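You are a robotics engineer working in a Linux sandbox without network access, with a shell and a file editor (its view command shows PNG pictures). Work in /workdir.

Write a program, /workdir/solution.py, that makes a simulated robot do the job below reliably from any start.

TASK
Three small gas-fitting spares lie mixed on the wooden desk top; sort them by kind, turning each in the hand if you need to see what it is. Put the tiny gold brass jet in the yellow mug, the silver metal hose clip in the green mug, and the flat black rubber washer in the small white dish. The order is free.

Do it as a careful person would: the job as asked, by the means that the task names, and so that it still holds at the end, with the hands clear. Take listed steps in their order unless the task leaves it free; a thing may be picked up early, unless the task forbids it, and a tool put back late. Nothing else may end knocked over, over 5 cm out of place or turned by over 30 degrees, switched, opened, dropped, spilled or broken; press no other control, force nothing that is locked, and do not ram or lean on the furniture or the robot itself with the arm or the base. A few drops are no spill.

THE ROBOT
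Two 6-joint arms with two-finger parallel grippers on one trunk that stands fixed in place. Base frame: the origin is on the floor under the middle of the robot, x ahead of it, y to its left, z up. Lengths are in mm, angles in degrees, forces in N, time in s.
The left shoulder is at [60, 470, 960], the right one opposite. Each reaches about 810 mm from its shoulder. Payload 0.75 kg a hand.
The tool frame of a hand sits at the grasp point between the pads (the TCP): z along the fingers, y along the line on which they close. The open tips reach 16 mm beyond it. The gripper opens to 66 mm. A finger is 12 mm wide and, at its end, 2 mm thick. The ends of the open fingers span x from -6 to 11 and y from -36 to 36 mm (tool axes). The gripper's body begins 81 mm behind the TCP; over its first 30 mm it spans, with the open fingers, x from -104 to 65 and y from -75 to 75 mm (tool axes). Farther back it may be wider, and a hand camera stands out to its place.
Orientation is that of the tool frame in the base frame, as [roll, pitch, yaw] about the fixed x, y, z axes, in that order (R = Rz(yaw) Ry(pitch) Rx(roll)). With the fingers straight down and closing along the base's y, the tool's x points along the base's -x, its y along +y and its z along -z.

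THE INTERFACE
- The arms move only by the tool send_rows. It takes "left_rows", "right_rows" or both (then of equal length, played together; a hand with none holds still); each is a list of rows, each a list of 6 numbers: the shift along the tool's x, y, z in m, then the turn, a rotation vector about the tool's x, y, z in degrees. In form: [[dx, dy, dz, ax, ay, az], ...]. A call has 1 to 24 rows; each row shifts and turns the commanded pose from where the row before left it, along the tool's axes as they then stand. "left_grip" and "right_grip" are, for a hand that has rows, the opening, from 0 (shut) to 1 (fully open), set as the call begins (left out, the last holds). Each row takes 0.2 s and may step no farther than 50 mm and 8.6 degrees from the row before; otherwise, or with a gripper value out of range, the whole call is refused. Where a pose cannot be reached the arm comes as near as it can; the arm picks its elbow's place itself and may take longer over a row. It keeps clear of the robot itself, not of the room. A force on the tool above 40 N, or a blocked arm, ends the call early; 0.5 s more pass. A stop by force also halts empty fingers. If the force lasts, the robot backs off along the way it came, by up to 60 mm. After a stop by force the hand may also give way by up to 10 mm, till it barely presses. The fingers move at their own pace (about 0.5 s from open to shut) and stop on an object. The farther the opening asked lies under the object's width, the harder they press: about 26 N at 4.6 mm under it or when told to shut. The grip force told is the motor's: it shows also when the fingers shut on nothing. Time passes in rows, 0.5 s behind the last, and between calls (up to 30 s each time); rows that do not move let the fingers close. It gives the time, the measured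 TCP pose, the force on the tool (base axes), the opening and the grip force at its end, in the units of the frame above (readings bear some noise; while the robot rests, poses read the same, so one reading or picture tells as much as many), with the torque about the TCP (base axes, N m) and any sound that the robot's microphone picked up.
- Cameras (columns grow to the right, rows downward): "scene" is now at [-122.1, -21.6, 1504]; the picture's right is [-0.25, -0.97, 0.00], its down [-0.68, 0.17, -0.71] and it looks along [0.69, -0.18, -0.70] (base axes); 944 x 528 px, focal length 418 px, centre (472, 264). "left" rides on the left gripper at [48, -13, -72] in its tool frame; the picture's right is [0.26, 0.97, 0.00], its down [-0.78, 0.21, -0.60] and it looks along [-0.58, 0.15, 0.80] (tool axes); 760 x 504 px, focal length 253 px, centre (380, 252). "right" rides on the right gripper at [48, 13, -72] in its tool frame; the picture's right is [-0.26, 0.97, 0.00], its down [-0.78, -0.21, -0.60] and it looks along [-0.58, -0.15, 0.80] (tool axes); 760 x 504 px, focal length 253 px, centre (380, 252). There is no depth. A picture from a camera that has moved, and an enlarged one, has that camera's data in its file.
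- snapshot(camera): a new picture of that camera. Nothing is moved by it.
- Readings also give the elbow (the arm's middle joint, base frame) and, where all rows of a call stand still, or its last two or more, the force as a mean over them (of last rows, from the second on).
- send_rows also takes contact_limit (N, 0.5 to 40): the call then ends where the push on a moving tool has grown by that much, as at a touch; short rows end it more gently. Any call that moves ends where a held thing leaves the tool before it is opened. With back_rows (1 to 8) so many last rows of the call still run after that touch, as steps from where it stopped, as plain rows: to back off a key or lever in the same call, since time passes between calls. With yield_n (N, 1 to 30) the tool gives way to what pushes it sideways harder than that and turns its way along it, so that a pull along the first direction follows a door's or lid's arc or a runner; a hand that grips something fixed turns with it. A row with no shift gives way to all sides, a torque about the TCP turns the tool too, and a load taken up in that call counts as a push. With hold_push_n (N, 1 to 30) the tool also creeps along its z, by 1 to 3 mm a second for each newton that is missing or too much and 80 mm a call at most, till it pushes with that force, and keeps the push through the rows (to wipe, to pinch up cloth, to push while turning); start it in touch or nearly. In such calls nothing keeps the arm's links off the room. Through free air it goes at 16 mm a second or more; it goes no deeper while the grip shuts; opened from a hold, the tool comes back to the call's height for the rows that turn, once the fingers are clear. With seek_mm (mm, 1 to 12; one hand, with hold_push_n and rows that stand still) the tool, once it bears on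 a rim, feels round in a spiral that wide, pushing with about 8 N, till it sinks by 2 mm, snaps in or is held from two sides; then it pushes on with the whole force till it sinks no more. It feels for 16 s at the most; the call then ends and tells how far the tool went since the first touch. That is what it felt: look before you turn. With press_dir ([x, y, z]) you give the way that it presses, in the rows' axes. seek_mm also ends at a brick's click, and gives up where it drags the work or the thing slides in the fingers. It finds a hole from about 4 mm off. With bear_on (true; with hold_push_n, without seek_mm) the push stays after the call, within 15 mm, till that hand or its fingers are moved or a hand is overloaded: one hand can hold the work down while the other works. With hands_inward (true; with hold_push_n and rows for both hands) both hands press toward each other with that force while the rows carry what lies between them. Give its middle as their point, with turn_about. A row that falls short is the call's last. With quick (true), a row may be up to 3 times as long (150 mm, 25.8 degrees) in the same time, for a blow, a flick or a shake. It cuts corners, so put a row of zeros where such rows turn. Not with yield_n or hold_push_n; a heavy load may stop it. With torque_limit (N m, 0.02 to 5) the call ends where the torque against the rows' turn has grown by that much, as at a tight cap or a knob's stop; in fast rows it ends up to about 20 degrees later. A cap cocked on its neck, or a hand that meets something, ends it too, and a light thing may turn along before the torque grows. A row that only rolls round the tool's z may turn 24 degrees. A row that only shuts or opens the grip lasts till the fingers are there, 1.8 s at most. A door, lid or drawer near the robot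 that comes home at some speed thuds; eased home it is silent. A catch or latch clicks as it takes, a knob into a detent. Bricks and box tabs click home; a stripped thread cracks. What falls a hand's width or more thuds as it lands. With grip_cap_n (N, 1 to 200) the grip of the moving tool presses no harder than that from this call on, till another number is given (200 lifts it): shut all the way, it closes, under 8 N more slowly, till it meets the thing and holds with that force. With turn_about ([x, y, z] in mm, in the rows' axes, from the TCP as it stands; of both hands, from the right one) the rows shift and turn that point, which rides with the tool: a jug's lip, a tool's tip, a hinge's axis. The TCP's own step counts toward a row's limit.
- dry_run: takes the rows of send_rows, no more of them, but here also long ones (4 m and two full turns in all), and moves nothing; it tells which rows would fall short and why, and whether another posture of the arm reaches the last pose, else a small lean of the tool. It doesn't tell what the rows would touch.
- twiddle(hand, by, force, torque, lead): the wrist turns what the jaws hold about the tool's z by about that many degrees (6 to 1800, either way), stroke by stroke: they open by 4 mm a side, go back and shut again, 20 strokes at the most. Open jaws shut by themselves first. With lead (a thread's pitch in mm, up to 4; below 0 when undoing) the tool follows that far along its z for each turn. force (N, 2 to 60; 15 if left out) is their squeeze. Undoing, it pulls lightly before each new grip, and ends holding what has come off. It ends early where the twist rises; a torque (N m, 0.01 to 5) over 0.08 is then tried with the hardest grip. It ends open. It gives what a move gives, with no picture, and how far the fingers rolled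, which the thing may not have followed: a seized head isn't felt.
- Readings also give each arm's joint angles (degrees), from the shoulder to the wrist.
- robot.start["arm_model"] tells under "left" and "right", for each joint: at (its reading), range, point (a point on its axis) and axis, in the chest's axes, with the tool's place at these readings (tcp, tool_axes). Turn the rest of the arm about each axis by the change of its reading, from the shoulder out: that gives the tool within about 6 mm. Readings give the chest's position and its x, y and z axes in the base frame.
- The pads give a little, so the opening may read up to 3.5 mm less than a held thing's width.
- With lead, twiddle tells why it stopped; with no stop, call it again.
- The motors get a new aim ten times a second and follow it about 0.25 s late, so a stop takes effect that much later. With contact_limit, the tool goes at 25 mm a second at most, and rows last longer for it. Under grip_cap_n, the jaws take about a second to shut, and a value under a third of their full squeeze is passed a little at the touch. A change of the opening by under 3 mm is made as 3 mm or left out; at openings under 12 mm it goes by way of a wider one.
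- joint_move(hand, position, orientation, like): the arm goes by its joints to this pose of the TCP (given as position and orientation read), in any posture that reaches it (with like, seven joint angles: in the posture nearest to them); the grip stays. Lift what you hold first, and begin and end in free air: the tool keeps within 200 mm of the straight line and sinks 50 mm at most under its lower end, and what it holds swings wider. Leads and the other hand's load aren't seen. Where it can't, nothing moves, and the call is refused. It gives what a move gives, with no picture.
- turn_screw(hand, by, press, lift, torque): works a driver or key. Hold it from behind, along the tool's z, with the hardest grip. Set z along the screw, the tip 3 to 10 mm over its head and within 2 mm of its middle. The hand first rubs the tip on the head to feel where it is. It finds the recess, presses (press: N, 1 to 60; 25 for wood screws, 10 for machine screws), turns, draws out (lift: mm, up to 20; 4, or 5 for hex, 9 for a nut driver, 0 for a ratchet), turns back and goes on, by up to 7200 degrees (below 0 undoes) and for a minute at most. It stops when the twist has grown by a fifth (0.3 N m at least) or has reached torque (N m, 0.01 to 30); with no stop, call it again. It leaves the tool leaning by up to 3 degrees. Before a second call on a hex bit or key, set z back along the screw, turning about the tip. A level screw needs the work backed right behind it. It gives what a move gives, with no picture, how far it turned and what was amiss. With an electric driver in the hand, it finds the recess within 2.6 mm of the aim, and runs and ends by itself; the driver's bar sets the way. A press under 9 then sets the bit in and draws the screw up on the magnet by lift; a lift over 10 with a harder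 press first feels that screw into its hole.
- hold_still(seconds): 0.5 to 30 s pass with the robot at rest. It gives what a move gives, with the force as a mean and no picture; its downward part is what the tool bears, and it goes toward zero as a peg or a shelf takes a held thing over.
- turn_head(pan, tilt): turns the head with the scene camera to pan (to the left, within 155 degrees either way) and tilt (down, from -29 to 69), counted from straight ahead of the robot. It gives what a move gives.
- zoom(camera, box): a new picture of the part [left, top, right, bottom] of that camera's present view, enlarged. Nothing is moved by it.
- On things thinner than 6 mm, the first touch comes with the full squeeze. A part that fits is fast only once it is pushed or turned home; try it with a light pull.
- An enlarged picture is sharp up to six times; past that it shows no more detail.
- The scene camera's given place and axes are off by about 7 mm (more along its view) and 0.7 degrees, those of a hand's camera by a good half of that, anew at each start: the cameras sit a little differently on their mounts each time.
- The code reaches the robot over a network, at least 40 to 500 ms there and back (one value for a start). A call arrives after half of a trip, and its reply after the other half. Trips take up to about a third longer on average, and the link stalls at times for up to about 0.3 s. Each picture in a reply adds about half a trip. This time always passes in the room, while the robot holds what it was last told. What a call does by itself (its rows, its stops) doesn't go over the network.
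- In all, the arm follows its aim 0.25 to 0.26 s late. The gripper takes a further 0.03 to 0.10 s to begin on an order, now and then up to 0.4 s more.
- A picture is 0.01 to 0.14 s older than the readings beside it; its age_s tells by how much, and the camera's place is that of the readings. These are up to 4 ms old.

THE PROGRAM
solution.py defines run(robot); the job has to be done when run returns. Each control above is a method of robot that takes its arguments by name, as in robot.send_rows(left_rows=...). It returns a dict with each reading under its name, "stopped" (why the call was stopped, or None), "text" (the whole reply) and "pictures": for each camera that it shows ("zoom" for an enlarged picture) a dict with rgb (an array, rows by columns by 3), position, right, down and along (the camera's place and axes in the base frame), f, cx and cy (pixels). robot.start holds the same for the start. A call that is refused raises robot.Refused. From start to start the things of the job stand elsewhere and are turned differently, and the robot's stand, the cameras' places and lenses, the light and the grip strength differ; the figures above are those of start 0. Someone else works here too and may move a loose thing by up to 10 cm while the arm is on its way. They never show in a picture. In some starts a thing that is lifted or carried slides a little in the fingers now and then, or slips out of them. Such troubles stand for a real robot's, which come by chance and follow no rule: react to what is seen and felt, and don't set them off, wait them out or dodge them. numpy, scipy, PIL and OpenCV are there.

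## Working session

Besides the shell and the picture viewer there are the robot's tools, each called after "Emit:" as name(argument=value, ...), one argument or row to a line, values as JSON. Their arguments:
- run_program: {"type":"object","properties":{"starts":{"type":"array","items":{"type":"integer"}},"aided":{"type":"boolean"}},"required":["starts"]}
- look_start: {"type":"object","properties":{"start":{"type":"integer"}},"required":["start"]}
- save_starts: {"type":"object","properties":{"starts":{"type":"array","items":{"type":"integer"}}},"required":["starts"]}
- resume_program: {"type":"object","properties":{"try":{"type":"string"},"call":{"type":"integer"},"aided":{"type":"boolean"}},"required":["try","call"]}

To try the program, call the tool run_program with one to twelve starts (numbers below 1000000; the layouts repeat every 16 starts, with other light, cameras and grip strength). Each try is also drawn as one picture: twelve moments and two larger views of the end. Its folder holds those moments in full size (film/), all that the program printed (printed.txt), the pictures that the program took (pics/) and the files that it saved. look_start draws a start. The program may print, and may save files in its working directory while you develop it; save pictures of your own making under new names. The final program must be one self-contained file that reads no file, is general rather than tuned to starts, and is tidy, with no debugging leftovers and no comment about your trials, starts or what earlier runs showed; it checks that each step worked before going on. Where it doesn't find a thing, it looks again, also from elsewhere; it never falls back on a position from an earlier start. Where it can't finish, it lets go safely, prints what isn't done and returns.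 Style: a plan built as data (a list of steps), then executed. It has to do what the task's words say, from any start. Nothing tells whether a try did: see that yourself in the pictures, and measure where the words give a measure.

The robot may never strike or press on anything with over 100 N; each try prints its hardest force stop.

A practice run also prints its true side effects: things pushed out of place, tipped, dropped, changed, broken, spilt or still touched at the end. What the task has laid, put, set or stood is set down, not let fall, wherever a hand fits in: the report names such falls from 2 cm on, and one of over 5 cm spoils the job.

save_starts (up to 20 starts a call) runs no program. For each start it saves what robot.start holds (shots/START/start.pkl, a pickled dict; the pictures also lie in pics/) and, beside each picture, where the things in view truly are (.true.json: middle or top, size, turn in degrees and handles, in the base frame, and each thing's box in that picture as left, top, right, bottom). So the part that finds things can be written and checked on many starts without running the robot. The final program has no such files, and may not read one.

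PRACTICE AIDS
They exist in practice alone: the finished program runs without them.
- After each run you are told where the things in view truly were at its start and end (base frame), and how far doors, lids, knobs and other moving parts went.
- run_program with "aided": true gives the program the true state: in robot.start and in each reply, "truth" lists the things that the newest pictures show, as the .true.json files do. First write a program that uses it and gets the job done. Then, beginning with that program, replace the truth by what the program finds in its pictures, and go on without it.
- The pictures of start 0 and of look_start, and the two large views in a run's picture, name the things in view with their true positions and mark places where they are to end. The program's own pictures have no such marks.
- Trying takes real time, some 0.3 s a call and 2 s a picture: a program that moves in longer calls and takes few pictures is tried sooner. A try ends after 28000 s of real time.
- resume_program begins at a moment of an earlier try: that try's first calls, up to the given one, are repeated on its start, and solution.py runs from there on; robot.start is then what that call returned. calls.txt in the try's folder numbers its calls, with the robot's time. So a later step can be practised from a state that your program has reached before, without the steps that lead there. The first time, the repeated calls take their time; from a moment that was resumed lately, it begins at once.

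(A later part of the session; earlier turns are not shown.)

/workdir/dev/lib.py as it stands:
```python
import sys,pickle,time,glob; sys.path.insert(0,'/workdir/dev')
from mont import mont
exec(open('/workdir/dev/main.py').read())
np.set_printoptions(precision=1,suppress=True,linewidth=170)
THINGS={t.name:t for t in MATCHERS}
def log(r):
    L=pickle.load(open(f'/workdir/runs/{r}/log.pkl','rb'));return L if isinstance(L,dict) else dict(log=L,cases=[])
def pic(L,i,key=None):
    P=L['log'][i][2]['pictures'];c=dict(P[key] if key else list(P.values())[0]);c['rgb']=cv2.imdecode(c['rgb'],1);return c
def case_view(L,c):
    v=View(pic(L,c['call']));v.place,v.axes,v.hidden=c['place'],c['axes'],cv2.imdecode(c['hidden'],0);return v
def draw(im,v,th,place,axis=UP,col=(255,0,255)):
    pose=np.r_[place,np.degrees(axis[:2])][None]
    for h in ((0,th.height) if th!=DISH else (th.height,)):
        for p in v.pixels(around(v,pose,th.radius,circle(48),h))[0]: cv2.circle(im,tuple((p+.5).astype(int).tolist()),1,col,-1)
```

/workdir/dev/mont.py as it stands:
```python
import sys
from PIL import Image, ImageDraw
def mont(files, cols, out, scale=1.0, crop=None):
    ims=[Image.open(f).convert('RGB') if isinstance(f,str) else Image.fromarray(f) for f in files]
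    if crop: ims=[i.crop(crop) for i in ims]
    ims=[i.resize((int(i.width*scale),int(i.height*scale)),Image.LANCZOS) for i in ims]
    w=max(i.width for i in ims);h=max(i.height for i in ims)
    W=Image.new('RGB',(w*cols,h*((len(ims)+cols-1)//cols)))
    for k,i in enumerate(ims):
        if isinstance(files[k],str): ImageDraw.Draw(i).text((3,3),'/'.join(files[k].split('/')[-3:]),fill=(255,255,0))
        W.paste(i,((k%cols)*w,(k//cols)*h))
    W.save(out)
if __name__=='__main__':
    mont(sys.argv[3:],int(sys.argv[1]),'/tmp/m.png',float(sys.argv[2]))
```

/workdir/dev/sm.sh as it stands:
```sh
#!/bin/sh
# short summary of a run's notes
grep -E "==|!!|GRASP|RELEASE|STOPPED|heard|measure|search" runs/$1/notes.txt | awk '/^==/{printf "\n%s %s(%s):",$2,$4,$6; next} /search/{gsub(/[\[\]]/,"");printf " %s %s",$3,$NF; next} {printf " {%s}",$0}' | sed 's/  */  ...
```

Emit:
run_program(
  starts=[2,9,1,6],
  aided=true,
)

```text
start 2: the program ran to its end; ended at 189 s after 112 calls; force stops 0; side effects: none; picture: runs/012_start2/film.png
truly, at the start (base frame, mm): brass jet middle [421.0, -126.0, 806.0], turned 81.0 degrees; mug middle [608.0, -40.0, 847.0], turned 0.0 degrees; hose clip middle [416.0, -221.0, 804.0], turned -66.0 degrees; mug middle [598.0, -150.0, 847.0], turned 0.0 degrees; gas washer middle [426.0, 140.0, 801.0], turned -4.0 degrees; small dish middle [471.0, 59.0, 818.0], turned 161.0 degrees; calculator equals key middle [518.0, 202.0, 825.0], slid to -0.0 (shut 0.0, open 3.0); calculator zero key middle [516.0, 231.0, 825.0], slid to -0.0 (shut 0.0, open 3.0); calculator plus key middle [549.0, 175.0, 825.0], slid to -0.0 (shut 0.0, open 3.0); calculator clear key middle [514.0, 259.0, 825.0], slid to -0.0 (shut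 0.0, open 3.0); calculator nine key middle [547.0, 204.0, 825.0], slid to -0.0 (shut 0.0, open 3.0); calculator eight key middle [545.0, 233.0, 825.0], slid to -0.0 (shut 0.0, open 3.0); calculator minus key middle [578.0, 177.0, 825.0], slid to -0.0 (shut 0.0, open 3.0); calculator seven key middle [543.0, 261.0, 825.0], slid to -0.0 (shut 0.0, open 3.0); calculator six key middle [575.0, 206.0, 825.0], slid to -0.0 (shut 0.0, open 3.0); calculator five key middle [573.0, 235.0, 825.0], slid to -0.0 (shut 0.0, open 3.0)
truly, at the end (base frame, mm): brass jet middle [586.0, -37.0, 813.0], turned -154.0 degrees; mug middle [608.0, -40.0, 847.0], turned 0.0 degrees; hose clip middle [588.0, -145.0, 811.0], turned -72.0 degrees; mug middle [598.0, -150.0, 847.0], turned 0.0 degrees; gas washer middle [467.0, -22.0, 805.0], turned -16.0 degrees; small dish middle [464.0, -19.0, 818.0], turned 161.0 degrees; calculator clear key middle [514.0, 259.0, 825.0], slid to -0.0 (shut 0.0, open 3.0); calculator zero key middle [516.0, 231.0, 825.0], slid to -0.0 (shut 0.0, open 3.0); garlic roll middle [508.0, -491.0, 823.0]; gas receipt middle [530.0, -300.0, 800.0], its own corners [[469.0, -360.0, 800.0], [567.0, -378.0, 800.0], [591.0, -240.0, 800.0], [493.0, -222.0, 800.0]], 100% lying open; calculator equals key middle [518.0, 202.0, 825.0], slid to -0.0 (shut 0.0, open 3.0); calculator seven key middle [543.0, 261.0, 825.0], slid to -0.0 (shut 0.0, open 3.0); calculator eight key middle [545.0, 233.0, 825.0], slid to -0.0 (shut 0.0, open 3.0); calculator nine key middle [547.0, 204.0, 825.0], slid to -0.0 (shut 0.0, open 3.0); calculator four key middle [571.0, 264.0, 825.0], slid to -0.0 (shut 0.0, open 3.0); calculator five key middle [573.0, 235.0, 825.0], slid to -0.0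 (shut 0.0, open 3.0)
truly, parts that move: calculator equals key slides from 0 (shut) to 3 (open) mm: -0 at the start, -0 to -0 on the way, -0 at the end; calculator zero key slides from 0 (shut) to 3 (open) mm: -0 at the start, -0 to -0 on the way, -0 at the end; calculator plus key slides from 0 (shut) to 3 (open) mm: -0 at the start, -0 to -0 on the way, -0 at the end; calculator clear key slides from 0 (shut) to 3 (open) mm: -0 at the start, -0 to -0 on the way, -0 at the end; calculator nine key slides from 0 (shut) to 3 (open) mm: -0 at the start, -0 to -0 on the way, -0 at the end; calculator eight key slides from 0 (shut) to 3 (open) mm: -0 at the start, -0 to -0 on the way, -0 at the end; calculator minus key slides from 0 (shut) to 3 (open) mm: -0 at the start, -0 to -0 on the way, -0 at the end; calculator seven key slides from 0 (shut) to 3 (open) mm: -0 at the start, -0 to -0 on the way, -0 at the end
Done: rubber washer into the white dish
Done: brass jet into the yellow mug
Done: hose clip into the green mug
calls 112 pics 34 cpu 16

start 9: the program ran to its end; ended at 234 s after 161 calls; force stops 0; side effects: none; picture: runs/012_start9/film.png
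truly, at the start (base frame, mm): brass jet middle [493.0, 89.0, 806.0], turned -136.0 degrees; mug middle [608.0, -40.0, 847.0], turned 0.0 degrees; hose clip middle [492.0, -161.0, 804.0], turned 124.0 degrees; mug middle [598.0, -150.0, 847.0], turned 0.0 degrees; gas washer middle [486.0, 11.0, 801.0], turned 160.0 degrees; small dish middle [573.0, 65.0, 818.0], turned 2.0 degrees; calculator equals key middle [518.0, 201.0, 825.0], slid to -0.0 (shut 0.0, open 3.0); calculator zero key middle [516.0, 230.0, 825.0], slid to -0.0 (shut 0.0, open 3.0); calculator clear key middle [514.0, 259.0, 825.0], slid to -0.0 (shut 0.0, open 3.0); calculator plus key middle [549.0, 175.0, 825.0], slid to -0.0 (shut 0.0, open 3.0); calculator nine key middle [547.0, 204.0, 825.0], slid to -0.0 (shut 0.0, open 3.0); calculator eight key middle [545.0, 232.0, 825.0], slid to -0.0 (shut 0.0, open 3.0); calculator seven key middle [543.0, 261.0, 825.0], slid to -0.0 (shut 0.0, open 3.0); calculator minus key middle [578.0, 177.0, 825.0], slid to -0.0 (shut 0.0, open 3.0); calculator six key middle [576.0, 206.0, 825.0], slid to -0.0 (shut 0.0, open 3.0); calculator five key middle [574.0, 234.0, 825.0], slid to -0.0 (shut 0.0, open 3.0)
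truly, at the end (base frame, mm): mug middle [608.0, -40.0, 847.0], turned 0.0 degrees; hose clip middle [592.0, -143.0, 811.0], turned 142.0 degrees; mug middle [598.0, -150.0, 847.0], turned 0.0 degrees; gas washer middle [583.0, 57.0, 805.0], turned 164.0 degrees; small dish middle [574.0, 65.0, 818.0], turned 2.0 degrees; calculator clear key middle [514.0, 259.0, 825.0], slid to -0.0 (shut 0.0, open 3.0); calculator zero key middle [516.0, 230.0, 825.0], slid to -0.0 (shut 0.0, open 3.0); calculator seven key middle [543.0, 261.0, 825.0], slid to -0.0 (shut 0.0, open 3.0); calculator equals key middle [518.0, 201.0, 825.0], slid to -0.0 (shut 0.0, open 3.0); garlic roll middle [508.0, -491.0, 823.0]; gas receipt middle [530.0, -300.0, 800.0], its own corners [[469.0, -360.0, 800.0], [567.0, -378.0, 800.0], [591.0, -240.0, 800.0], [493.0, -222.0, 800.0]], 100% lying open; calculator eight key middle [545.0, 232.0, 825.0], slid to -0.0 (shut 0.0, open 3.0); calculator nine key middle [547.0, 204.0, 825.0], slid to -0.0 (shut 0.0, open 3.0); calculator four key middle [571.0, 263.0, 825.0], slid to -0.0 (shut 0.0, open 3.0); calculator five key middle [574.0, 234.0, 825.0], slid to -0.0 (shut 0.0, open 3.0); calculator plus key middle [549.0, 175.0, 825.0], slid to -0.0 (shut 0.0, open 3.0)
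truly, parts that move: calculator equals key slides from 0 (shut) to 3 (open) mm: -0 at the start, -0 to -0 on the way, -0 at the end; calculator zero key slides from 0 (shut) to 3 (open) mm: -0 at the start, -0 to -0 on the way, -0 at the end; calculator clear key slides from 0 (shut) to 3 (open) mm: -0 at the start, -0 to -0 on the way, -0 at the end; calculator plus key slides from 0 (shut) to 3 (open) mm: -0 at the start, -0 to -0 on the way, -0 at the end; calculator nine key slides from 0 (shut) to 3 (open) mm: -0 at the start, -0 to -0 on the way, -0 at the end; calculator eight key slides from 0 (shut) to 3 (open) mm: -0 at the start, -0 to -0 on the way, -0 at the end; calculator seven key slides from 0 (shut) to 3 (open) mm: -0 at the start, -0 to -0 on the way, -0 at the end; calculator minus key slides from 0 (shut) to 3 (open) mm: -0 at the start, -0 to -0 on the way, -0 at the end
brass jet: it was put down for the other hand
Done: rubber washer into the white dish
Done: brass jet into the yellow mug
Done: hose clip into the green mug
calls 161 pics 46 cpu 21

start 1: the program ran to its end; ended at 452 s after 259 calls; force stops 0; side effects: none; picture: runs/012_start1/film.png
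truly, at the start (base frame, mm): brass jet middle [422.0, -88.0, 806.0], turned -92.0 degrees; mug middle [608.0, -40.0, 847.0], turned 0.0 degrees; hose clip middle [484.0, -68.0, 804.0], turned -1.0 degrees; mug middle [497.0, -155.0, 847.0], turned 172.0 degrees; gas washer middle [468.0, 113.0, 801.0], turned -8.0 degrees; small dish middle [543.0, 80.0, 818.0], turned 179.0 degrees; calculator equals key middle [518.0, 201.0, 825.0], slid to -0.0 (shut 0.0, open 3.0); calculator zero key middle [516.0, 230.0, 825.0], slid to -0.0 (shut 0.0, open 3.0); calculator clear key middle [514.0, 259.0, 825.0], slid to -0.0 (shut 0.0, open 3.0); calculator plus key middle [549.0, 175.0, 825.0], slid to -0.0 (shut 0.0, open 3.0); calculator nine key middle [547.0, 204.0, 825.0], slid to -0.0 (shut 0.0, open 3.0); calculator eight key middle [545.0, 232.0, 825.0], slid to -0.0 (shut 0.0, open 3.0); calculator seven key middle [543.0, 261.0, 825.0], slid to -0.0 (shut 0.0, open 3.0); calculator minus key middle [578.0, 177.0, 825.0], slid to -0.0 (shut 0.0, open 3.0); calculator six key middle [576.0, 206.0, 825.0], slid to -0.0 (shut 0.0, open 3.0); calculator five key middle [574.0, 234.0, 825.0], slid to -0.0 (shut 0.0, open 3.0)
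truly, at the end (base frame, mm): mug middle [608.0, -40.0, 847.0], turned 1.0 degrees; mug middle [497.0, -155.0, 847.0], turned 172.0 degrees; gas washer middle [548.0, 76.0, 805.0], turned -16.0 degrees; small dish middle [543.0, 79.0, 818.0], turned 179.0 degrees; calculator clear key middle [514.0, 259.0, 825.0], slid to -0.0 (shut 0.0, open 3.0); calculator zero key middle [516.0, 230.0, 825.0], slid to -0.0 (shut 0.0, open 3.0); garlic roll middle [508.0, -491.0, 823.0]; gas receipt middle [530.0, -300.0, 800.0], its own corners [[469.0, -360.0, 800.0], [567.0, -378.0, 800.0], [591.0, -240.0, 800.0], [493.0, -222.0, 800.0]], 100% lying open; calculator equals key middle [518.0, 201.0, 825.0], slid to -0.0 (shut 0.0, open 3.0); calculator seven key middle [543.0, 261.0, 825.0], slid to -0.0 (shut 0.0, open 3.0); calculator eight key middle [545.0, 232.0, 825.0], slid to -0.0 (shut 0.0, open 3.0); calculator nine key middle [547.0, 204.0, 825.0], slid to -0.0 (shut 0.0, open 3.0); calculator four key middle [571.0, 263.0, 825.0], slid to -0.0 (shut 0.0, open 3.0); calculator five key middle [574.0, 234.0, 825.0], slid to -0.0 (shut 0.0, open 3.0); calculator plus key middle [549.0, 175.0, 825.0], slid to -0.0 (shut 0.0, open 3.0); dinner plate middle [550.0, -500.0, 812.0], turned -90.0 degrees
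truly, parts that move: calculator equals key slides from 0 (shut) to 3 (open) mm: -0 at the start, -0 to -0 on the way, -0 at the end; calculator zero key slides from 0 (shut) to 3 (open) mm: -0 at the start, -0 to -0 on the way, -0 at the end; calculator clear key slides from 0 (shut) to 3 (open) mm: -0 at the start, -0 to -0 on the way, -0 at the end; calculator plus key slides from 0 (shut) to 3 (open) mm: -0 at the start, -0 to -0 on the way, -0 at the end; calculator nine key slides from 0 (shut) to 3 (open) mm: -0 at the start, -0 to -0 on the way, -0 at the end; calculator eight key slides from 0 (shut) to 3 (open) mm: -0 at the start, -0 to -0 on the way, -0 at the end; calculator seven key slides from 0 (shut) to 3 (open) mm: -0 at the start, -0 to -0 on the way, -0 at the end; calculator minus key slides from 0 (shut) to 3 (open) mm: -0 at the start, -0 to -0 on the way, -0 at the end
hose clip: the green mug is not where it was
hose clip: the hand camera does not show it
hose clip: the hand camera does not show it
hose clip: the hose clip is not to be seen
hose clip: the hose clip is not to be seen
hose clip: the hose clip is not to be seen
Done: rubber washer into the white dish
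Done: brass jet into the yellow mug
NOT DONE: hose clip into the green mug
calls 259 pics 107 cpu 62

start 6: the program ran to its end; ended at 187 s after 136 calls; force stops 0; side effects: none; picture: runs/012_start6/film.png
truly, at the start (base frame, mm): brass jet middle [483.0, 33.0, 806.0], turned 178.0 degrees; mug middle [569.0, -33.0, 847.0], turned 179.0 degrees; hose clip middle [481.0, -169.0, 804.0], turned 92.0 degrees; mug middle [576.0, -154.0, 847.0], turned 180.0 degrees; gas washer middle [442.0, 124.0, 801.0], turned -135.0 degrees; small dish middle [560.0, 70.0, 818.0], turned -90.0 degrees; calculator equals key middle [518.0, 202.0, 825.0], slid to -0.0 (shut 0.0, open 3.0); calculator zero key middle [516.0, 231.0, 825.0], slid to -0.0 (shut 0.0, open 3.0); gas receipt middle [530.0, -300.0, 800.0], its own corners [[469.0, -360.0, 800.0], [567.0, -378.0, 800.0], [591.0, -240.0, 800.0], [493.0, -222.0, 800.0]], 100% lying open; calculator clear key middle [514.0, 259.0, 825.0], slid to -0.0 (shut 0.0, open 3.0); calculator plus key middle [549.0, 175.0, 825.0], slid to -0.0 (shut 0.0, open 3.0); calculator nine key middle [547.0, 204.0, 825.0], slid to -0.0 (shut 0.0, open 3.0); calculator eight key middle [545.0, 233.0, 825.0], slid to -0.0 (shut 0.0, open 3.0); calculator seven key middle [543.0, 261.0, 825.0], slid to -0.0 (shut 0.0, open 3.0); calculator minus key middle [578.0, 177.0, 825.0], slid to -0.0 (shut 0.0, open 3.0); calculator six key middle [575.0, 206.0, 825.0], slid to -0.0 (shut 0.0, open 3.0)
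truly, at the end (base frame, mm): brass jet middle [578.0, -22.0, 814.0], turned 143.0 degrees; mug middle [569.0, -33.0, 847.0], turned 179.0 degrees; mug middle [578.0, -153.0, 847.0], turned 179.0 degrees; gas washer middle [567.0, 65.0, 805.0], turned -132.0 degrees; small dish middle [561.0, 70.0, 818.0], turned -90.0 degrees; calculator clear key middle [514.0, 259.0, 825.0], slid to -0.0 (shut 0.0, open 3.0); calculator zero key middle [516.0, 231.0, 825.0], slid to -0.0 (shut 0.0, open 3.0); garlic roll middle [508.0, -491.0, 823.0]; gas receipt middle [530.0, -300.0, 800.0], its own corners [[469.0, -360.0, 800.0], [567.0, -378.0, 800.0], [591.0, -240.0, 800.0], [493.0, -222.0, 800.0]], 100% lying open; calculator seven key middle [543.0, 261.0, 825.0], slid to -0.0 (shut 0.0, open 3.0); calculator equals key middle [518.0, 202.0, 825.0], slid to -0.0 (shut 0.0, open 3.0); calculator eight key middle [545.0, 233.0, 825.0], slid to -0.0 (shut 0.0, open 3.0); calculator nine key middle [547.0, 204.0, 825.0], slid to -0.0 (shut 0.0, open 3.0); calculator four key middle [571.0, 264.0, 825.0], slid to -0.0 (shut 0.0, open 3.0); calculator five key middle [573.0, 235.0, 825.0], slid to -0.0 (shut 0.0, open 3.0); calculator plus key middle [549.0, 175.0, 825.0], slid to -0.0 (shut 0.0, open 3.0)
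truly, parts that move: calculator equals key slides from 0 (shut) to 3 (open) mm: -0 at the start, -0 to -0 on the way, -0 at the end; calculator zero key slides from 0 (shut) to 3 (open) mm: -0 at the start, -0 to -0 on the way, -0 at the end; calculator clear key slides from 0 (shut) to 3 (open) mm: -0 at the start, -0 to -0 on the way, -0 at the end; calculator plus key slides from 0 (shut) to 3 (open) mm: -0 at the start, -0 to -0 on the way, -0 at the end; calculator nine key slides from 0 (shut) to 3 (open) mm: -0 at the start, -0 to -0 on the way, -0 at the end; calculator eight key slides from 0 (shut) to 3 (open) mm: -0 at the start, -0 to -0 on the way, -0 at the end; calculator seven key slides from 0 (shut) to 3 (open) mm: -0 at the start, -0 to -0 on the way, -0 at the end; calculator minus key slides from 0 (shut) to 3 (open) mm: -0 at the start, -0 to -0 on the way, -0 at the end
Done: rubber washer into the white dish
Done: brass jet into the yellow mug
Done: hose clip into the green mug
calls 136 pics 36 cpu 16
```

```bash
cd /workdir && dev/sm.sh 012_start1 | cut -c1-900
```

```text
free_hands washer(0):
locate washer(4): dish 0.94 mug 0.89 mug 0.83 washer 0.95 jet 0.71 clip 0.81 washer 0.00 { GRASP left swivel 0 lean 9 clear 16.9 handles [0, 174]}
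approach washer(7): washer 0.95 washer 0.94 washer 0.94 washer 0.95 washer 0.94 washer 0.96
land washer(18): washer 0.94
grip washer(25):
carry washer(26): dish 0.39 mug 0.89 mug 0.83 { RELEASE lean 17 entry [ 0. 0. 43.5] deep [0. 0. 5.5]} dish 0.95 { measure white dish [544.5 78. 801.4] [-0. 1.1] 0.95}
put washer(30):
confirm washer(40): washer 0.94
free_hands jet(41):
locate jet(43): dish 0.94 mug 0.89 mug 0.83 washer 0.12 jet 0.70 clip 0.81 washer 0.00 { GRASP right swivel -75 lean 9 clear 20.5 handles [0, 180]}
approach jet(44): jet 0.70 jet 0.70 jet 0.71 jet 0.75 jet 0.74 jet 0.78
land jet(55): jet 0.79
grip jet(64):
carry jet(65): dish 0.94 mug 0.47 mug 0.02 { RELEASE lean 38 entry [-13.2 -10.7 109. ] deep [ 5.1 4.1 79. ]} mug 0.76 { measure yellow mug [596.2 -44.6 801.6] [-0.9 1.2] 0.83}
put jet(70):
confirm jet(74):
free_hands clip(75):
locate clip(77): dish 0.94 mug 0.89 mug 0.82 washer 0.13 jet 0.29 clip 0.82 washer 0.00 { GRASP right swivel -60 lean 24 clear 15.4 handles [0, -174]}
approach clip(78): clip 0.83 washer 0.00 clip 0.84 washer 0.00 clip 0.79 washer 0.00 clip 0.73 washer 0.00 clip 0.73 washer 0.00 clip 0.79 washer 0.00
land clip(89): clip 0.83 washer 0.00
grip clip(98):
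carry clip(99): dish 0.94 mug 0.08 mug 0.09 { RELEASE lean 5 entry [ -6. -4.1 109. ] deep [-3.2 -2.2 71. ]} mug 0.28 mug 0.29 dish 0.94 mug 0.27 mug 0.07 { RELEASE lean 5 entry [ -6. -4.1 109. ] deep [-3.2 -2.2 71. ]} mug 0.29 mug 0.30 dish 0.94 mug 0.27 mug 0.07 { RELEASE lean 5 entry [ -6. -4.1 109. ] deep [-3.2 -2.2 71. ]} mug 0.29 mug 0.29 dish 0.94 mug 0.28 mug 0.07 { RELEASE lean 5 entry [ -6. -4.1 109. ] deep [-3.2 -2.2 71. ]} mug 0.30 mug 0.30 {!! SETBACK the green mug is not where it was}
inspect -(119): dish 0.94 mug 0.90 mug 0.82 washer 0.13 jet 0.31 clip 0.79 washer 0.00
free_hands clip(131):
locate clip(131): dish 0.94 mug 0.89 mug 0.82 washer 0.12 jet 0.30 clip 0.79 washer 0.00 { GRASP right swivel -15 lean 9 clear 16.1 handles [0, -174]}
approach clip(132): clip 0.79 washer 0.00 clip 0.81 washer 0.22 clip 0.80 washer 0.08 clip 0.81 washer 0.00 clip 0.83 washer 0.00 clip 0.87 washer 0.06
land clip(143): clip 0.89 washer 0.07
grip clip(153):
carry clip(154): dish 0.94 mug 0.04 mug 0.24 { RELEASE lean 5 entry [ -6. -4.1 109. ] deep [-3.2 -2.2 71. ]} mug 0.37 { measure green mug [ 512.7 -151.8 801.7] [ 1.4 -3.4] 0.40}
put clip(158):
confirm clip(163):
inspect -(164): dish 0.94 mug 0.89 mug 0.83 washer 0.12 jet 0.29 clip 0.49 washer -0.00
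free_hands clip(167):
locate clip(167): dish 0.94 mug 0.89 mug 0.82 washer 0.13 jet 0.29 clip 0.47 washer -0.00 { GRASP right swivel 15 lean 39 clear -7.9 handles [0, -174]}
approach clip(168): clip 0.47 washer -0.00 clip 0.15 {!! SETBACK the hand camera does not show it}
inspect -(171): dish 0.94 mug 0.89 mug 0.82 washer 0.12 jet 0.29 clip 0.50 washer 0.00
free_hands clip(174):
locate clip(174): dish 0.94 mug 0.89 mug 0.82 washer 0.12 jet 0.28 clip 0.51 washer -0.00 { GRASP right swivel 15 lean 39 clear -7.6 handles [0, -174]}
approach clip(175): clip 0.48 washer 0.00 clip 0.15 {!! SETBACK the hand camera does not show it}
inspect -(178): dish 0.94 mug 0.89 mug 0.83 washer 0.12 jet 0.29 clip 0.31
free_hands clip(181):
locate clip(181): dish 0.94 mug 0.90 mug 0.82 washer 0.12 jet 0.29 clip 0.31 clip 0.19 clip 0.26 clip 0.31 clip 0.30 clip 0.31 clip 0.27 clip 0.29 clip 0.19 clip 0.20 clip 0.22 clip 0.19 clip 0.36 clip 0.23 clip 0.19 {!! SETBACK the hose clip is not to be seen}
inspect -(206): dish 0.94 mug 0.90 mug 0.82 washer 0.12 jet 0.29 clip 0.29
free_hands clip(207):
locate clip(207): dish 0.94 mug 0.89 mug 0.82 washer 0.12 jet 0.30 clip 0.33 clip 0.19 clip 0.24 clip 0.33 clip 0.25 clip 0.27 clip 0.26 clip 0.30 clip 0.21 clip 0.19 clip 0.31 clip 0.21 clip 0.42 clip 0.30 clip 0.24 {!! SETBACK the hose clip is not to be seen}
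inspect -(232): dish 0.94 mug 0.90 mug 0.82 washer 0.12 jet 0.29 clip 0.29
free_hands clip(233):
locate clip(233): dish 0.94 mug 0.90 mug 0.82 washer 0.12 jet 0.29 clip 0.31 clip 0.23 clip 0.26 clip 0.25 clip 0.28 clip 0.36 clip 0.25 clip 0.25 clip 0.24 clip 0.19 clip 0.25 clip 0.27 clip 0.38 clip 0.25 clip 0.24 {!! SETBACK the hose clip is not to be seen}
inspect -(258): dish 0.94 mug 0.89 mug 0.82 washer 0.12 jet 0.30 clip 0.34
```

View /workdir/runs/012_start1/film.png

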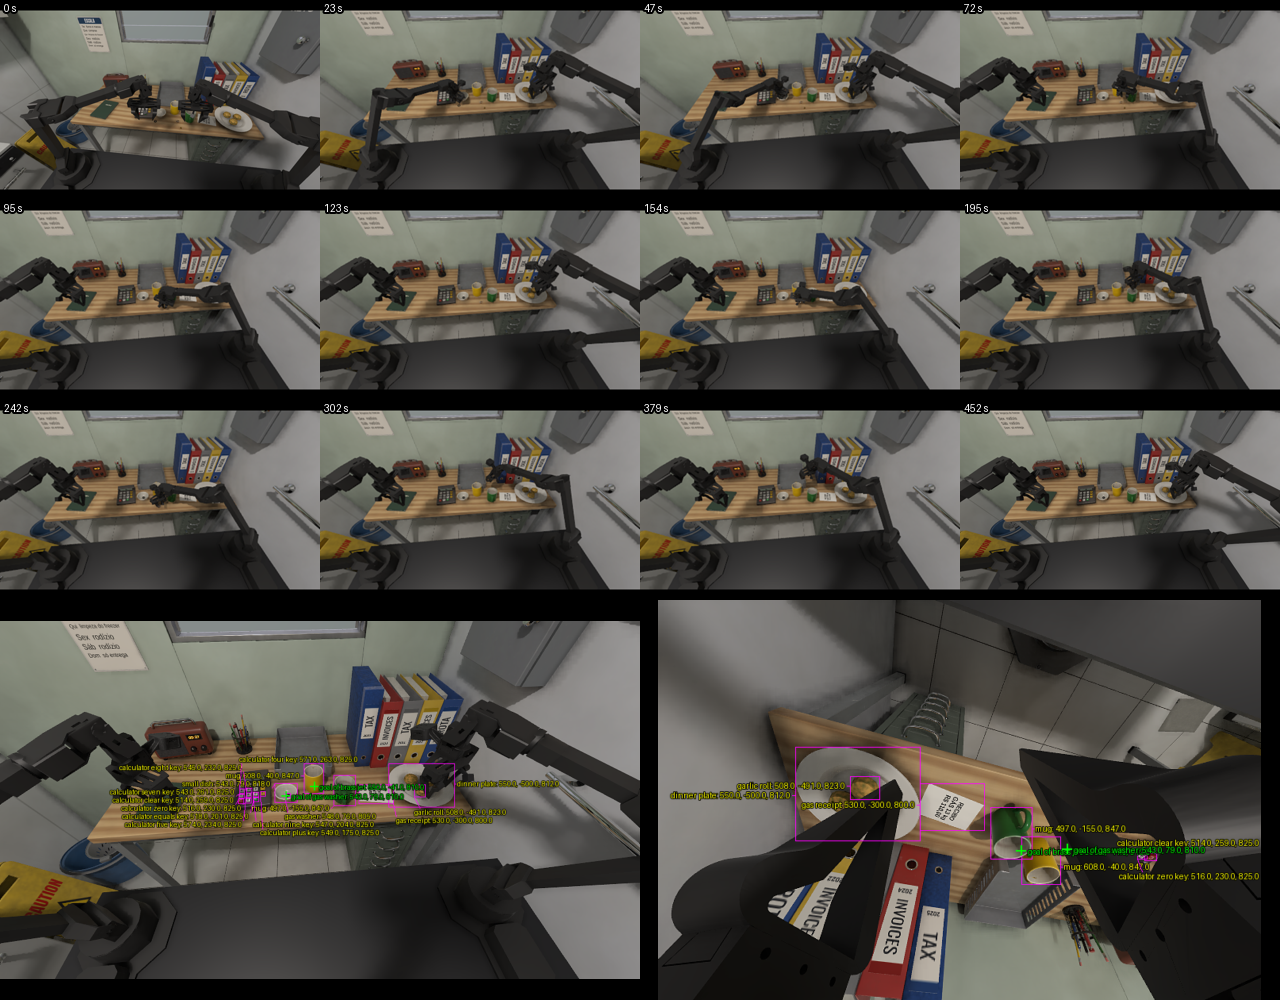

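```bash
cd /workdir && grep -nE "pic call|search|measure|==" runs/012_start1/notes.txt | sed -n '/carry hose clip call 99/,/inspect/p' | head -30; grep -nE "pic call|search|measure|==" runs/012_start1/notes.txt | sed -n '/carry hose clip call 154/,/locate/p' | head -40; cat dev/pics.py dev/cs.py
```

```text
213:== carry hose clip call 99 t 154.2
214:  [pic call 100 zoom]
215:  search white dish [541.3  74.1 799.8] 0.94
216:  search yellow mug [590.7 -45.7 799.8] 0.08
217:  search green mug [ 513.8 -162.3  799.8] 0.09
222:  [pic call 103 snapshot]
223:  search green mug [ 513.9 -155.3  799.8] 0.28
224:  search green mug [ 513.9 -155.2  799.8] 0.29
227:  [pic call 105 zoom]
228:  search white dish [541.1  74.1 799.8] 0.94
229:  search yellow mug [588.9 -44.6 799.8] 0.27
230:  search green mug [ 511.4 -162.9  799.8] 0.07
235:  [pic call 108 snapshot]
236:  search green mug [ 514.1 -155.2  799.8] 0.29
237:  search green mug [ 514.  -155.1  799.8] 0.30
240:  [pic call 110 zoom]
241:  search white dish [541.2  74.1 799.8] 0.94
242:  search yellow mug [588.3 -44.8 799.8] 0.27
243:  search green mug [ 511.4 -161.5  799.8] 0.07
248:  [pic call 113 snapshot]
249:  search green mug [ 514.1 -155.3  799.8] 0.29
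250:  search green mug [ 514.1 -155.3  799.8] 0.29
253:  [pic call 115 zoom]
254:  search white dish [541.2  74.1 799.8] 0.94
255:  search yellow mug [588.8 -44.9 799.8] 0.28
256:  search green mug [ 511.1 -161.4  799.8] 0.07
261:  [pic call 118 snapshot]
262:  search green mug [ 513.9 -155.   799.8] 0.30
263:  search green mug [ 513.9 -155.   799.8] 0.30
267:== inspect - - call 119 t 199.0
348:== carry hose clip call 154 t 254.4
349:  [pic call 155 zoom]
350:  search white dish [543.   78.3 802.1] 0.94
351:  search yellow mug [555.2 205.7 802.1] 0.04
352:  search green mug [ 513.6 -156.7  802.1] 0.24
357:  [pic call 158 snapshot]
358:  search green mug [ 514.4 -155.7  802.1] 0.37
359:  measure green mug [ 512.7 -151.8  801.7] [ 1.4 -3.4] 0.40
360:== put hose clip call 158 t 261.2
365:== confirm hose clip call 163 t 270.4
366:== inspect - - call 164 t 271.7
369:  [pic call 167 zoom]
370:  search white dish [545.4  78.4 800. ] 0.94
371:  search yellow mug [592.5 -40.7 800. ] 0.89
372:  search green mug [ 518.3 -156.8  800. ] 0.83
373:  search rubber washer [527.8  61.5 800. ] 0.12
374:  search brass jet [600.8 181.4 800. ] 0.29
375:  search hose clip [647.4 -96.6 800. ] 0.49
376:  search rubber washer [ 638.4 -105.6  800. ] -0.00
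377:== free_hands hose clip call 167 t 277.3
378:== locate hose clip call 167 t 277.3
import sys,pickle,cv2; sys.path.insert(0,'/workdir/dev')
from mont import mont
L=pickle.load(open(f'/workdir/runs/{sys.argv[1]}/log.pkl','rb'))
if isinstance(L,dict): L=L['log']
ims=[cv2.imdecode(list(L[int(i)][2]['pictures'].values())[0]['rgb'],1) for i in sys.argv[4:]]
mont(ims,int(sys.argv[2]),'/tmp/m.png',float(sys.argv[3]))
from lib import *
L=log(sys.argv[1]);ims=[]
for i in map(int,sys.argv[4:]):
    cs=[c for c in L['cases'] if c['call']==i];v=case_view(L,cs[-1]);im=np.clip(255*(v.rgb/255)**0.7,0,255).astype(np.uint8)
    cv2.drawContours(im,cv2.findContours(v.hidden,cv2.RETR_LIST,cv2.CHAIN_APPROX_NONE)[0],-1,(0,255,255),1)
    for c in cs:
        if c['found'] is not None: draw(im,v,THINGS[c['thing']],c['found'])
    cv2.putText(im,'%d %.2f'%(i,cs[-1]['match']),(5,30),0,1,(255,255,0),2);ims.append(im)
mont(ims,int(sys.argv[2]),'/tmp/m.png',float(sys.argv[3]))
```

```bash
cd /workdir/dev && python3 cs.py 012_start1 2 1.0 103 158 167 69 2>&1 | tail -3; grep -n "pic call" ../runs/012_start1/notes.txt | sed -n 18,24p
```

```text
    cs=[c for c in L['cases'] if c['call']==i];v=case_view(L,cs[-1]);im=np.clip(255*(v.rgb/255)**0.7,0,255).astype(np.uint8)
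                                                             ~~^^^^
IndexError: list index out of range
112:  [pic call 53 zoom]
117:  [pic call 55 zoom]
131:  [pic call 64 zoom]
136:  [pic call 66 zoom]
144:  [pic call 70 snapshot]
156:  [pic call 78 zoom]
167:  [pic call 80 zoom]
```

```bash
cd /workdir/dev && python3 cs.py 012_start1 2 1.0 103 158 167 70 2>&1 | tail -3
```

```text
(no output)
```

View /tmp/m.png

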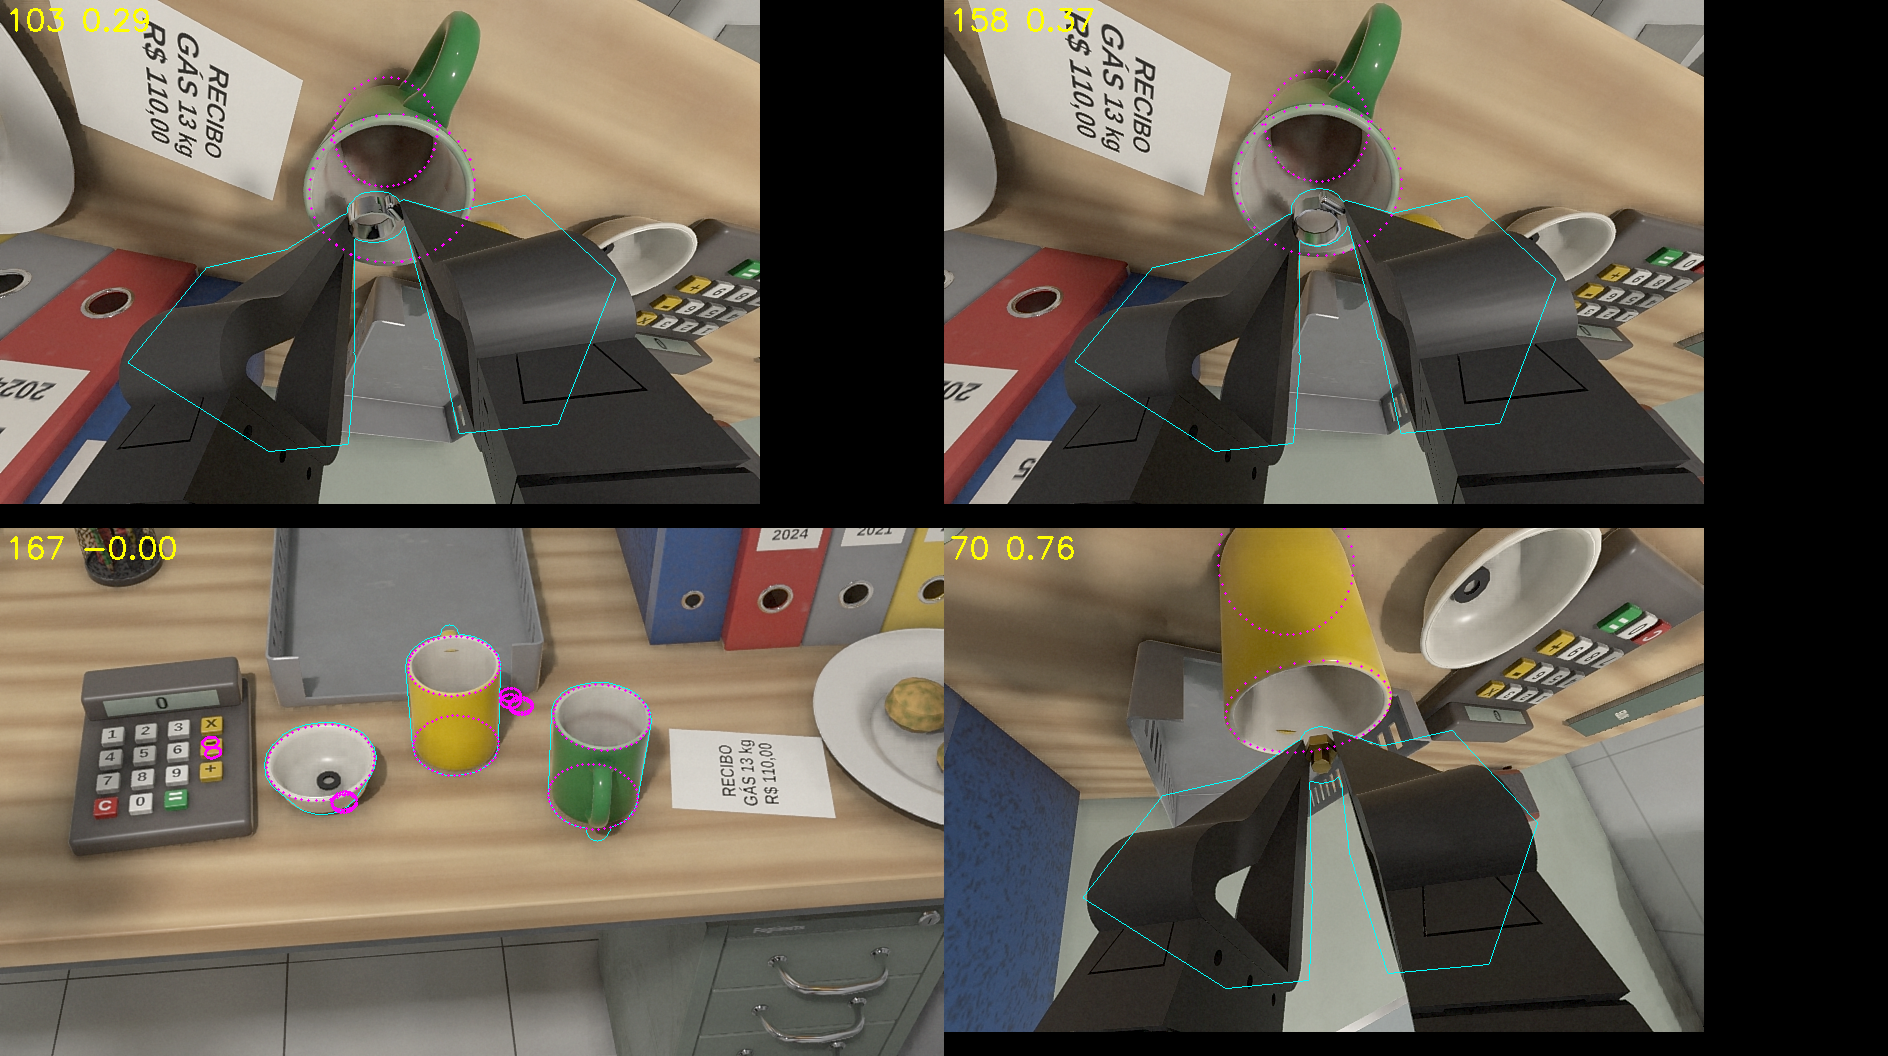

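```bash
cd /workdir/dev && cat h1.py lib.py; grep -h -A12 RELEASE ../runs/01[02]_start*/notes.txt | grep -E "RELEASE|measure" | paste - - | cut -c1-200 | head -40
```

```text
# harness: re-run logged searches with the present matchers
from lib import *
import warnings;warnings.simplefilter('ignore')
from multiprocessing import Pool
NAMES={'hose clip':'hose clip','brass jet':'brass jet','rubber washer':'gas washer'}
def job(a):
    r,name=a;L=log(r);out=[];seen=set();th=THINGS[name];T={}
    truth=[]
    for n,k,rep in L['log']:
        T=dict(T);T.update({t['name']:np.array(t['centre'],float) for t in rep.get('truth',[])});truth.append(T)
    for c in L['cases']:
        if c['thing']!=name: continue
        n,k,rep=L['log'][c['call']];t=truth[c['call']].get(NAMES[name])
        vis=any(x['name']==NAMES[name] for x in rep.get('truth',[])) and t[2]<809
        key=(k['camera'],n,str(k.get('box')) if k['camera']=='scene' else 0,tuple((c['place']//6).astype(int)),tuple((c['low'][:2]//40).astype(int)),vis)
        if key in seen: continue
        seen.add(key);v=case_view(L,c);P=grid(c['low'],c['high']+.1,c['step'],c['low'][2]).reshape(-1,3)
        s=search(v,th,P,c['step']);f=None
        if s.place is None: continue
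        ok=vis and apart(s.place,t)<30
        if ok:
            Q=P[apart(P,s.place)>(20 if len(P)>2000 else 5)]
            f=search(v,th,Q,c['step']) if len(Q) else None
            if f and apart(f.place,s.place)<3: f=None
        else: f=s
        out.append((r,c['call'],k['camera'][0]+n[0],len(P)>2000,float(v.scale(s.place)),s.match if ok else None,vis,f.match if f else 0,f.place if f else None,c['match'],apart(s.place,c['found'])))
    return out
if __name__=='__main__':
    name=sys.argv[1];R=sum(Pool(2).map(job,[(r,name) for r in sys.argv[2:]]),[])
    pickle.dump(R,open('/tmp/h1.pkl','wb'))
    for lab,sel in (('head',lambda x:x[2][0]=='s'),('hand wide',lambda x:x[2][0]!='s' and x[2][1]=='s'),('hand first',lambda x:x[2][0]!='s' and x[2][1]=='z' and x[3]),('hand track',lambda x:x[2][0]!='s' and x[2][1]=='z' and not x[3])):
        X=[x for x in R if sel(x)];T=sorted([x for x in X if x[5]],key=lambda x:x[5]);F=sorted(X,key=lambda x:-x[7])
        if not X: continue
        print(lab,len(X),'true n',len(T),'med %.2f'%np.median([x[5] for x in T]),'low:',['%s#%d %.2f'%(x[0][1:].replace('_start','s'),x[1],x[5]) for x in T[:4]])
        print('    false:',['%s#%d %.2f%s %s'%(x[0][1:].replace('_start','s'),x[1],x[7],'/%.2f'%x[5] if x[5] else '',x[8][:2].astype(int)) for x in F[:5] if x[7]>0])
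        print('    missed',[(x[0],x[1]) for x in X if x[6] and not x[5] and lab!='head'][:6],'changed',[(x[0][1:].replace('_start','s'),x[1],round(float(x[10]),1)) for x in T if x[10]>1.5][:10])
import sys,pickle,time,glob; sys.path.insert(0,'/workdir/dev')
from mont import mont
exec(open('/workdir/dev/main.py').read())
np.set_printoptions(precision=1,suppress=True,linewidth=170)
THINGS={t.name:t for t in MATCHERS}
def log(r):
    L=pickle.load(open(f'/workdir/runs/{r}/log.pkl','rb'));return L if isinstance(L,dict) else dict(log=L,cases=[])
def pic(L,i,key=None):
    P=L['log'][i][2]['pictures'];c=dict(P[key] if key else list(P.values())[0]);c['rgb']=cv2.imdecode(c['rgb'],1);return c
def case_view(L,c):
    v=View(pic(L,c['call']));v.place,v.axes,v.hidden=c['place'],c['axes'],cv2.imdecode(c['hidden'],0);return v
def draw(im,v,th,place,axis=UP,col=(255,0,255)):
    pose=np.r_[place,np.degrees(axis[:2])][None]
    for h in ((0,th.height) if th!=DISH else (th.height,)):
        for p in v.pixels(around(v,pose,th.radius,circle(48),h))[0]: cv2.circle(im,tuple((p+.5).astype(int).tolist()),1,col,-1)
  RELEASE lean 13 entry [-2.3  2.  43.5] deep [-2.3  2.   5.5]	  RELEASE lean 40 entry [-13.7 -11.3 109. ] deep [ 3.1  2.6 83. ]
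  measure yellow mug [594.  -43.4 800.2] [ 0.4 -1.8] 0.82	  RELEASE lean 15 entry [ -5.8  -3.4 109. ] deep [ 3.   1.7 71. ]
  measure green mug [ 572.  -176.9  802. ] [-1.7 -1. ] 0.45	  RELEASE lean 13 entry [-2.3  2.  43.5] deep [-2.3  2.   5.5]
  RELEASE lean 14 entry [ -5.6  -3.3 109. ] deep [ 3.4  2.  67. ]	  measure green mug [ 569.1 -176.4  800.8] [-0.1 -1.4] 0.48
  RELEASE lean 13 entry [-2.3  2.  43.5] deep [-2.3  2.   5.5]	  measure white dish [518.5  67.3 801.5] [-0.5  0.5] 0.95
  RELEASE lean 17 entry [ 0.   0.  43.5] deep [0.  0.  5.5]	  RELEASE lean 38 entry [-15.5 -12.5 109. ] deep [ 0.3  0.2 83. ]
  measure yellow mug [593.8 -46.4 803.3] [-0.8  1.8] 0.88	  RELEASE lean 27 entry [ 0.   0.  43.5] deep [0.  0.  5.5]
  measure white dish [569.2  58.5 801.4] [ 1.2 -0.5] 0.97	  RELEASE lean 27 entry [ 2.3 -1.9 43.5] deep [ 2.3 -1.9  5.5]
  measure white dish [572.9  57.5 801.2] [0.2 0.1] 0.97	  RELEASE lean 32 entry [ 9.4 -7.5 43.5] deep [ 9.4 -7.5  5.5]
  measure white dish [574.3  54.9 801.6] [-0.4  1.6] 0.93	  RELEASE lean 27 entry [ 0.   0.  43.5] deep [0.  0.  5.5]
  measure white dish [573.5  56.6 800.8] [ 0.7 -0.4] 0.96	  RELEASE lean 32 entry [ 9.4 -7.5 43.5] deep [ 9.4 -7.5  5.5]
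  measure white dish [575.   54.6 802.1] [-0.1  1.6] 0.95	  RELEASE lean 33 entry [ 7.  -5.6 43.5] deep [ 7.  -5.6  5.5]
  measure white dish [578.1  53.  801.8] [-1.5  1.6] 0.90	  RELEASE lean 10 entry [-2.2  2.1 43.5] deep [-2.2  2.1  5.5]
  measure white dish [473.5  62.8 799.4] [-0.1 -0.3] 0.97	  RELEASE lean 41 entry [-13.8 -11.8 109. ] deep [ 3.4  2.9 83. ]
  measure yellow mug [590.1 -44.  800.6] [1.  1.8] 0.83	  RELEASE lean 21 entry [ -7.   -4.6 109. ] deep [ 5.2  3.4 71. ]
  measure green mug [ 580.7 -146.9  801. ] [-1.  -2.1] 0.56	  RELEASE lean 29 entry [ 2.4 -1.8 43.5] deep [ 2.4 -1.8  5.5]
  measure white dish [574.2  65.9 807.6] [-1.7  0.1] 0.96	  RELEASE lean 21 entry [ -7.2  -4.4 109. ] deep [ 5.3  3.2 71. ]
  measure green mug [ 581.7 -145.9  801.5] [-1.  -2.6] 0.55	  RELEASE lean 40 entry [-16.2 -13.  109. ] deep [ 0.8  0.7 83. ]
  measure yellow mug [588.3 -35.2 797.8] [ 2.2 -1.6] 0.70	  RELEASE lean 17 entry [ 0.   0.  43.5] deep [0.  0.  5.5]
  measure white dish [544.5  78.  801.4] [-0.   1.1] 0.95	  RELEASE lean 38 entry [-13.2 -10.7 109. ] deep [ 5.1  4.1 79. ]
  measure yellow mug [596.2 -44.6 801.6] [-0.9  1.2] 0.83	  RELEASE lean 5 entry [ -6.   -4.1 109. ] deep [-3.2 -2.2 71. ]
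  RELEASE lean 5 entry [ -6.   -4.1 109. ] deep [-3.2 -2.2 71. ]	  RELEASE lean 5 entry [ -6.   -4.1 109. ] deep [-3.2 -2.2 71. ]
  RELEASE lean 5 entry [ -6.   -4.1 109. ] deep [-3.2 -2.2 71. ]	  RELEASE lean 5 entry [ -6.   -4.1 109. ] deep [-3.2 -2.2 71. ]
  measure green mug [ 512.7 -151.8  801.7] [ 1.4 -3.4] 0.40	  RELEASE lean 22 entry [ 0.   0.  43.5] deep [0.  0.  5.5]
  measure white dish [466.5 -14.9 798.1] [-1.2  0.4] 0.84	  RELEASE lean 37 entry [-12.9 -10.4 109. ] deep [ 4.7  3.8 79. ]
  measure yellow mug [588.8 -44.  799.4] [1.9 2. ] 0.77	  RELEASE lean 18 entry [ -6.4  -4.  109. ] deep [ 4.1  2.5 71. ]
  measure green mug [ 583.1 -147.8  800.1] [-1.8 -1.7] 0.56	  RELEASE lean 23 entry [ 2.3 -1.9 43.5] deep [ 2.3 -1.9  5.5]
  measure white dish [560.3  67.9 806.8] [-1.1  0.5] 0.97	  RELEASE lean 51 entry [-16.8  16.2 109. ] deep [-0.8  0.7 91. ]
  measure yellow mug [593.9 -27.6 811. ] [-2.3 -1.7] 0.78	  RELEASE lean 24 entry [-13.1  -7.7 109. ] deep [-1.6 -1.  79. ]
  measure green mug [ 598.  -154.2  803.4] [-1.2 -2. ] 0.62	  RELEASE lean 32 entry [ 7.1 -5.6 43.5] deep [ 7.1 -5.6  5.5]
  measure white dish [575.4  66.5 807.6] [-2.3  1. ] 0.95	  RELEASE lean 18 entry [ -6.4  -3.9 109. ] deep [ 4.1  2.5 71. ]
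  measure green mug [ 580.7 -147.9  800.8] [-0.2 -1.4] 0.50	  RELEASE lean 38 entry [-13.2 -10.6 109. ] deep [ 5.1  4.1 79. ]
  measure yellow mug [588.7 -35.  797.6] [ 2. -2.] 0.73	
```

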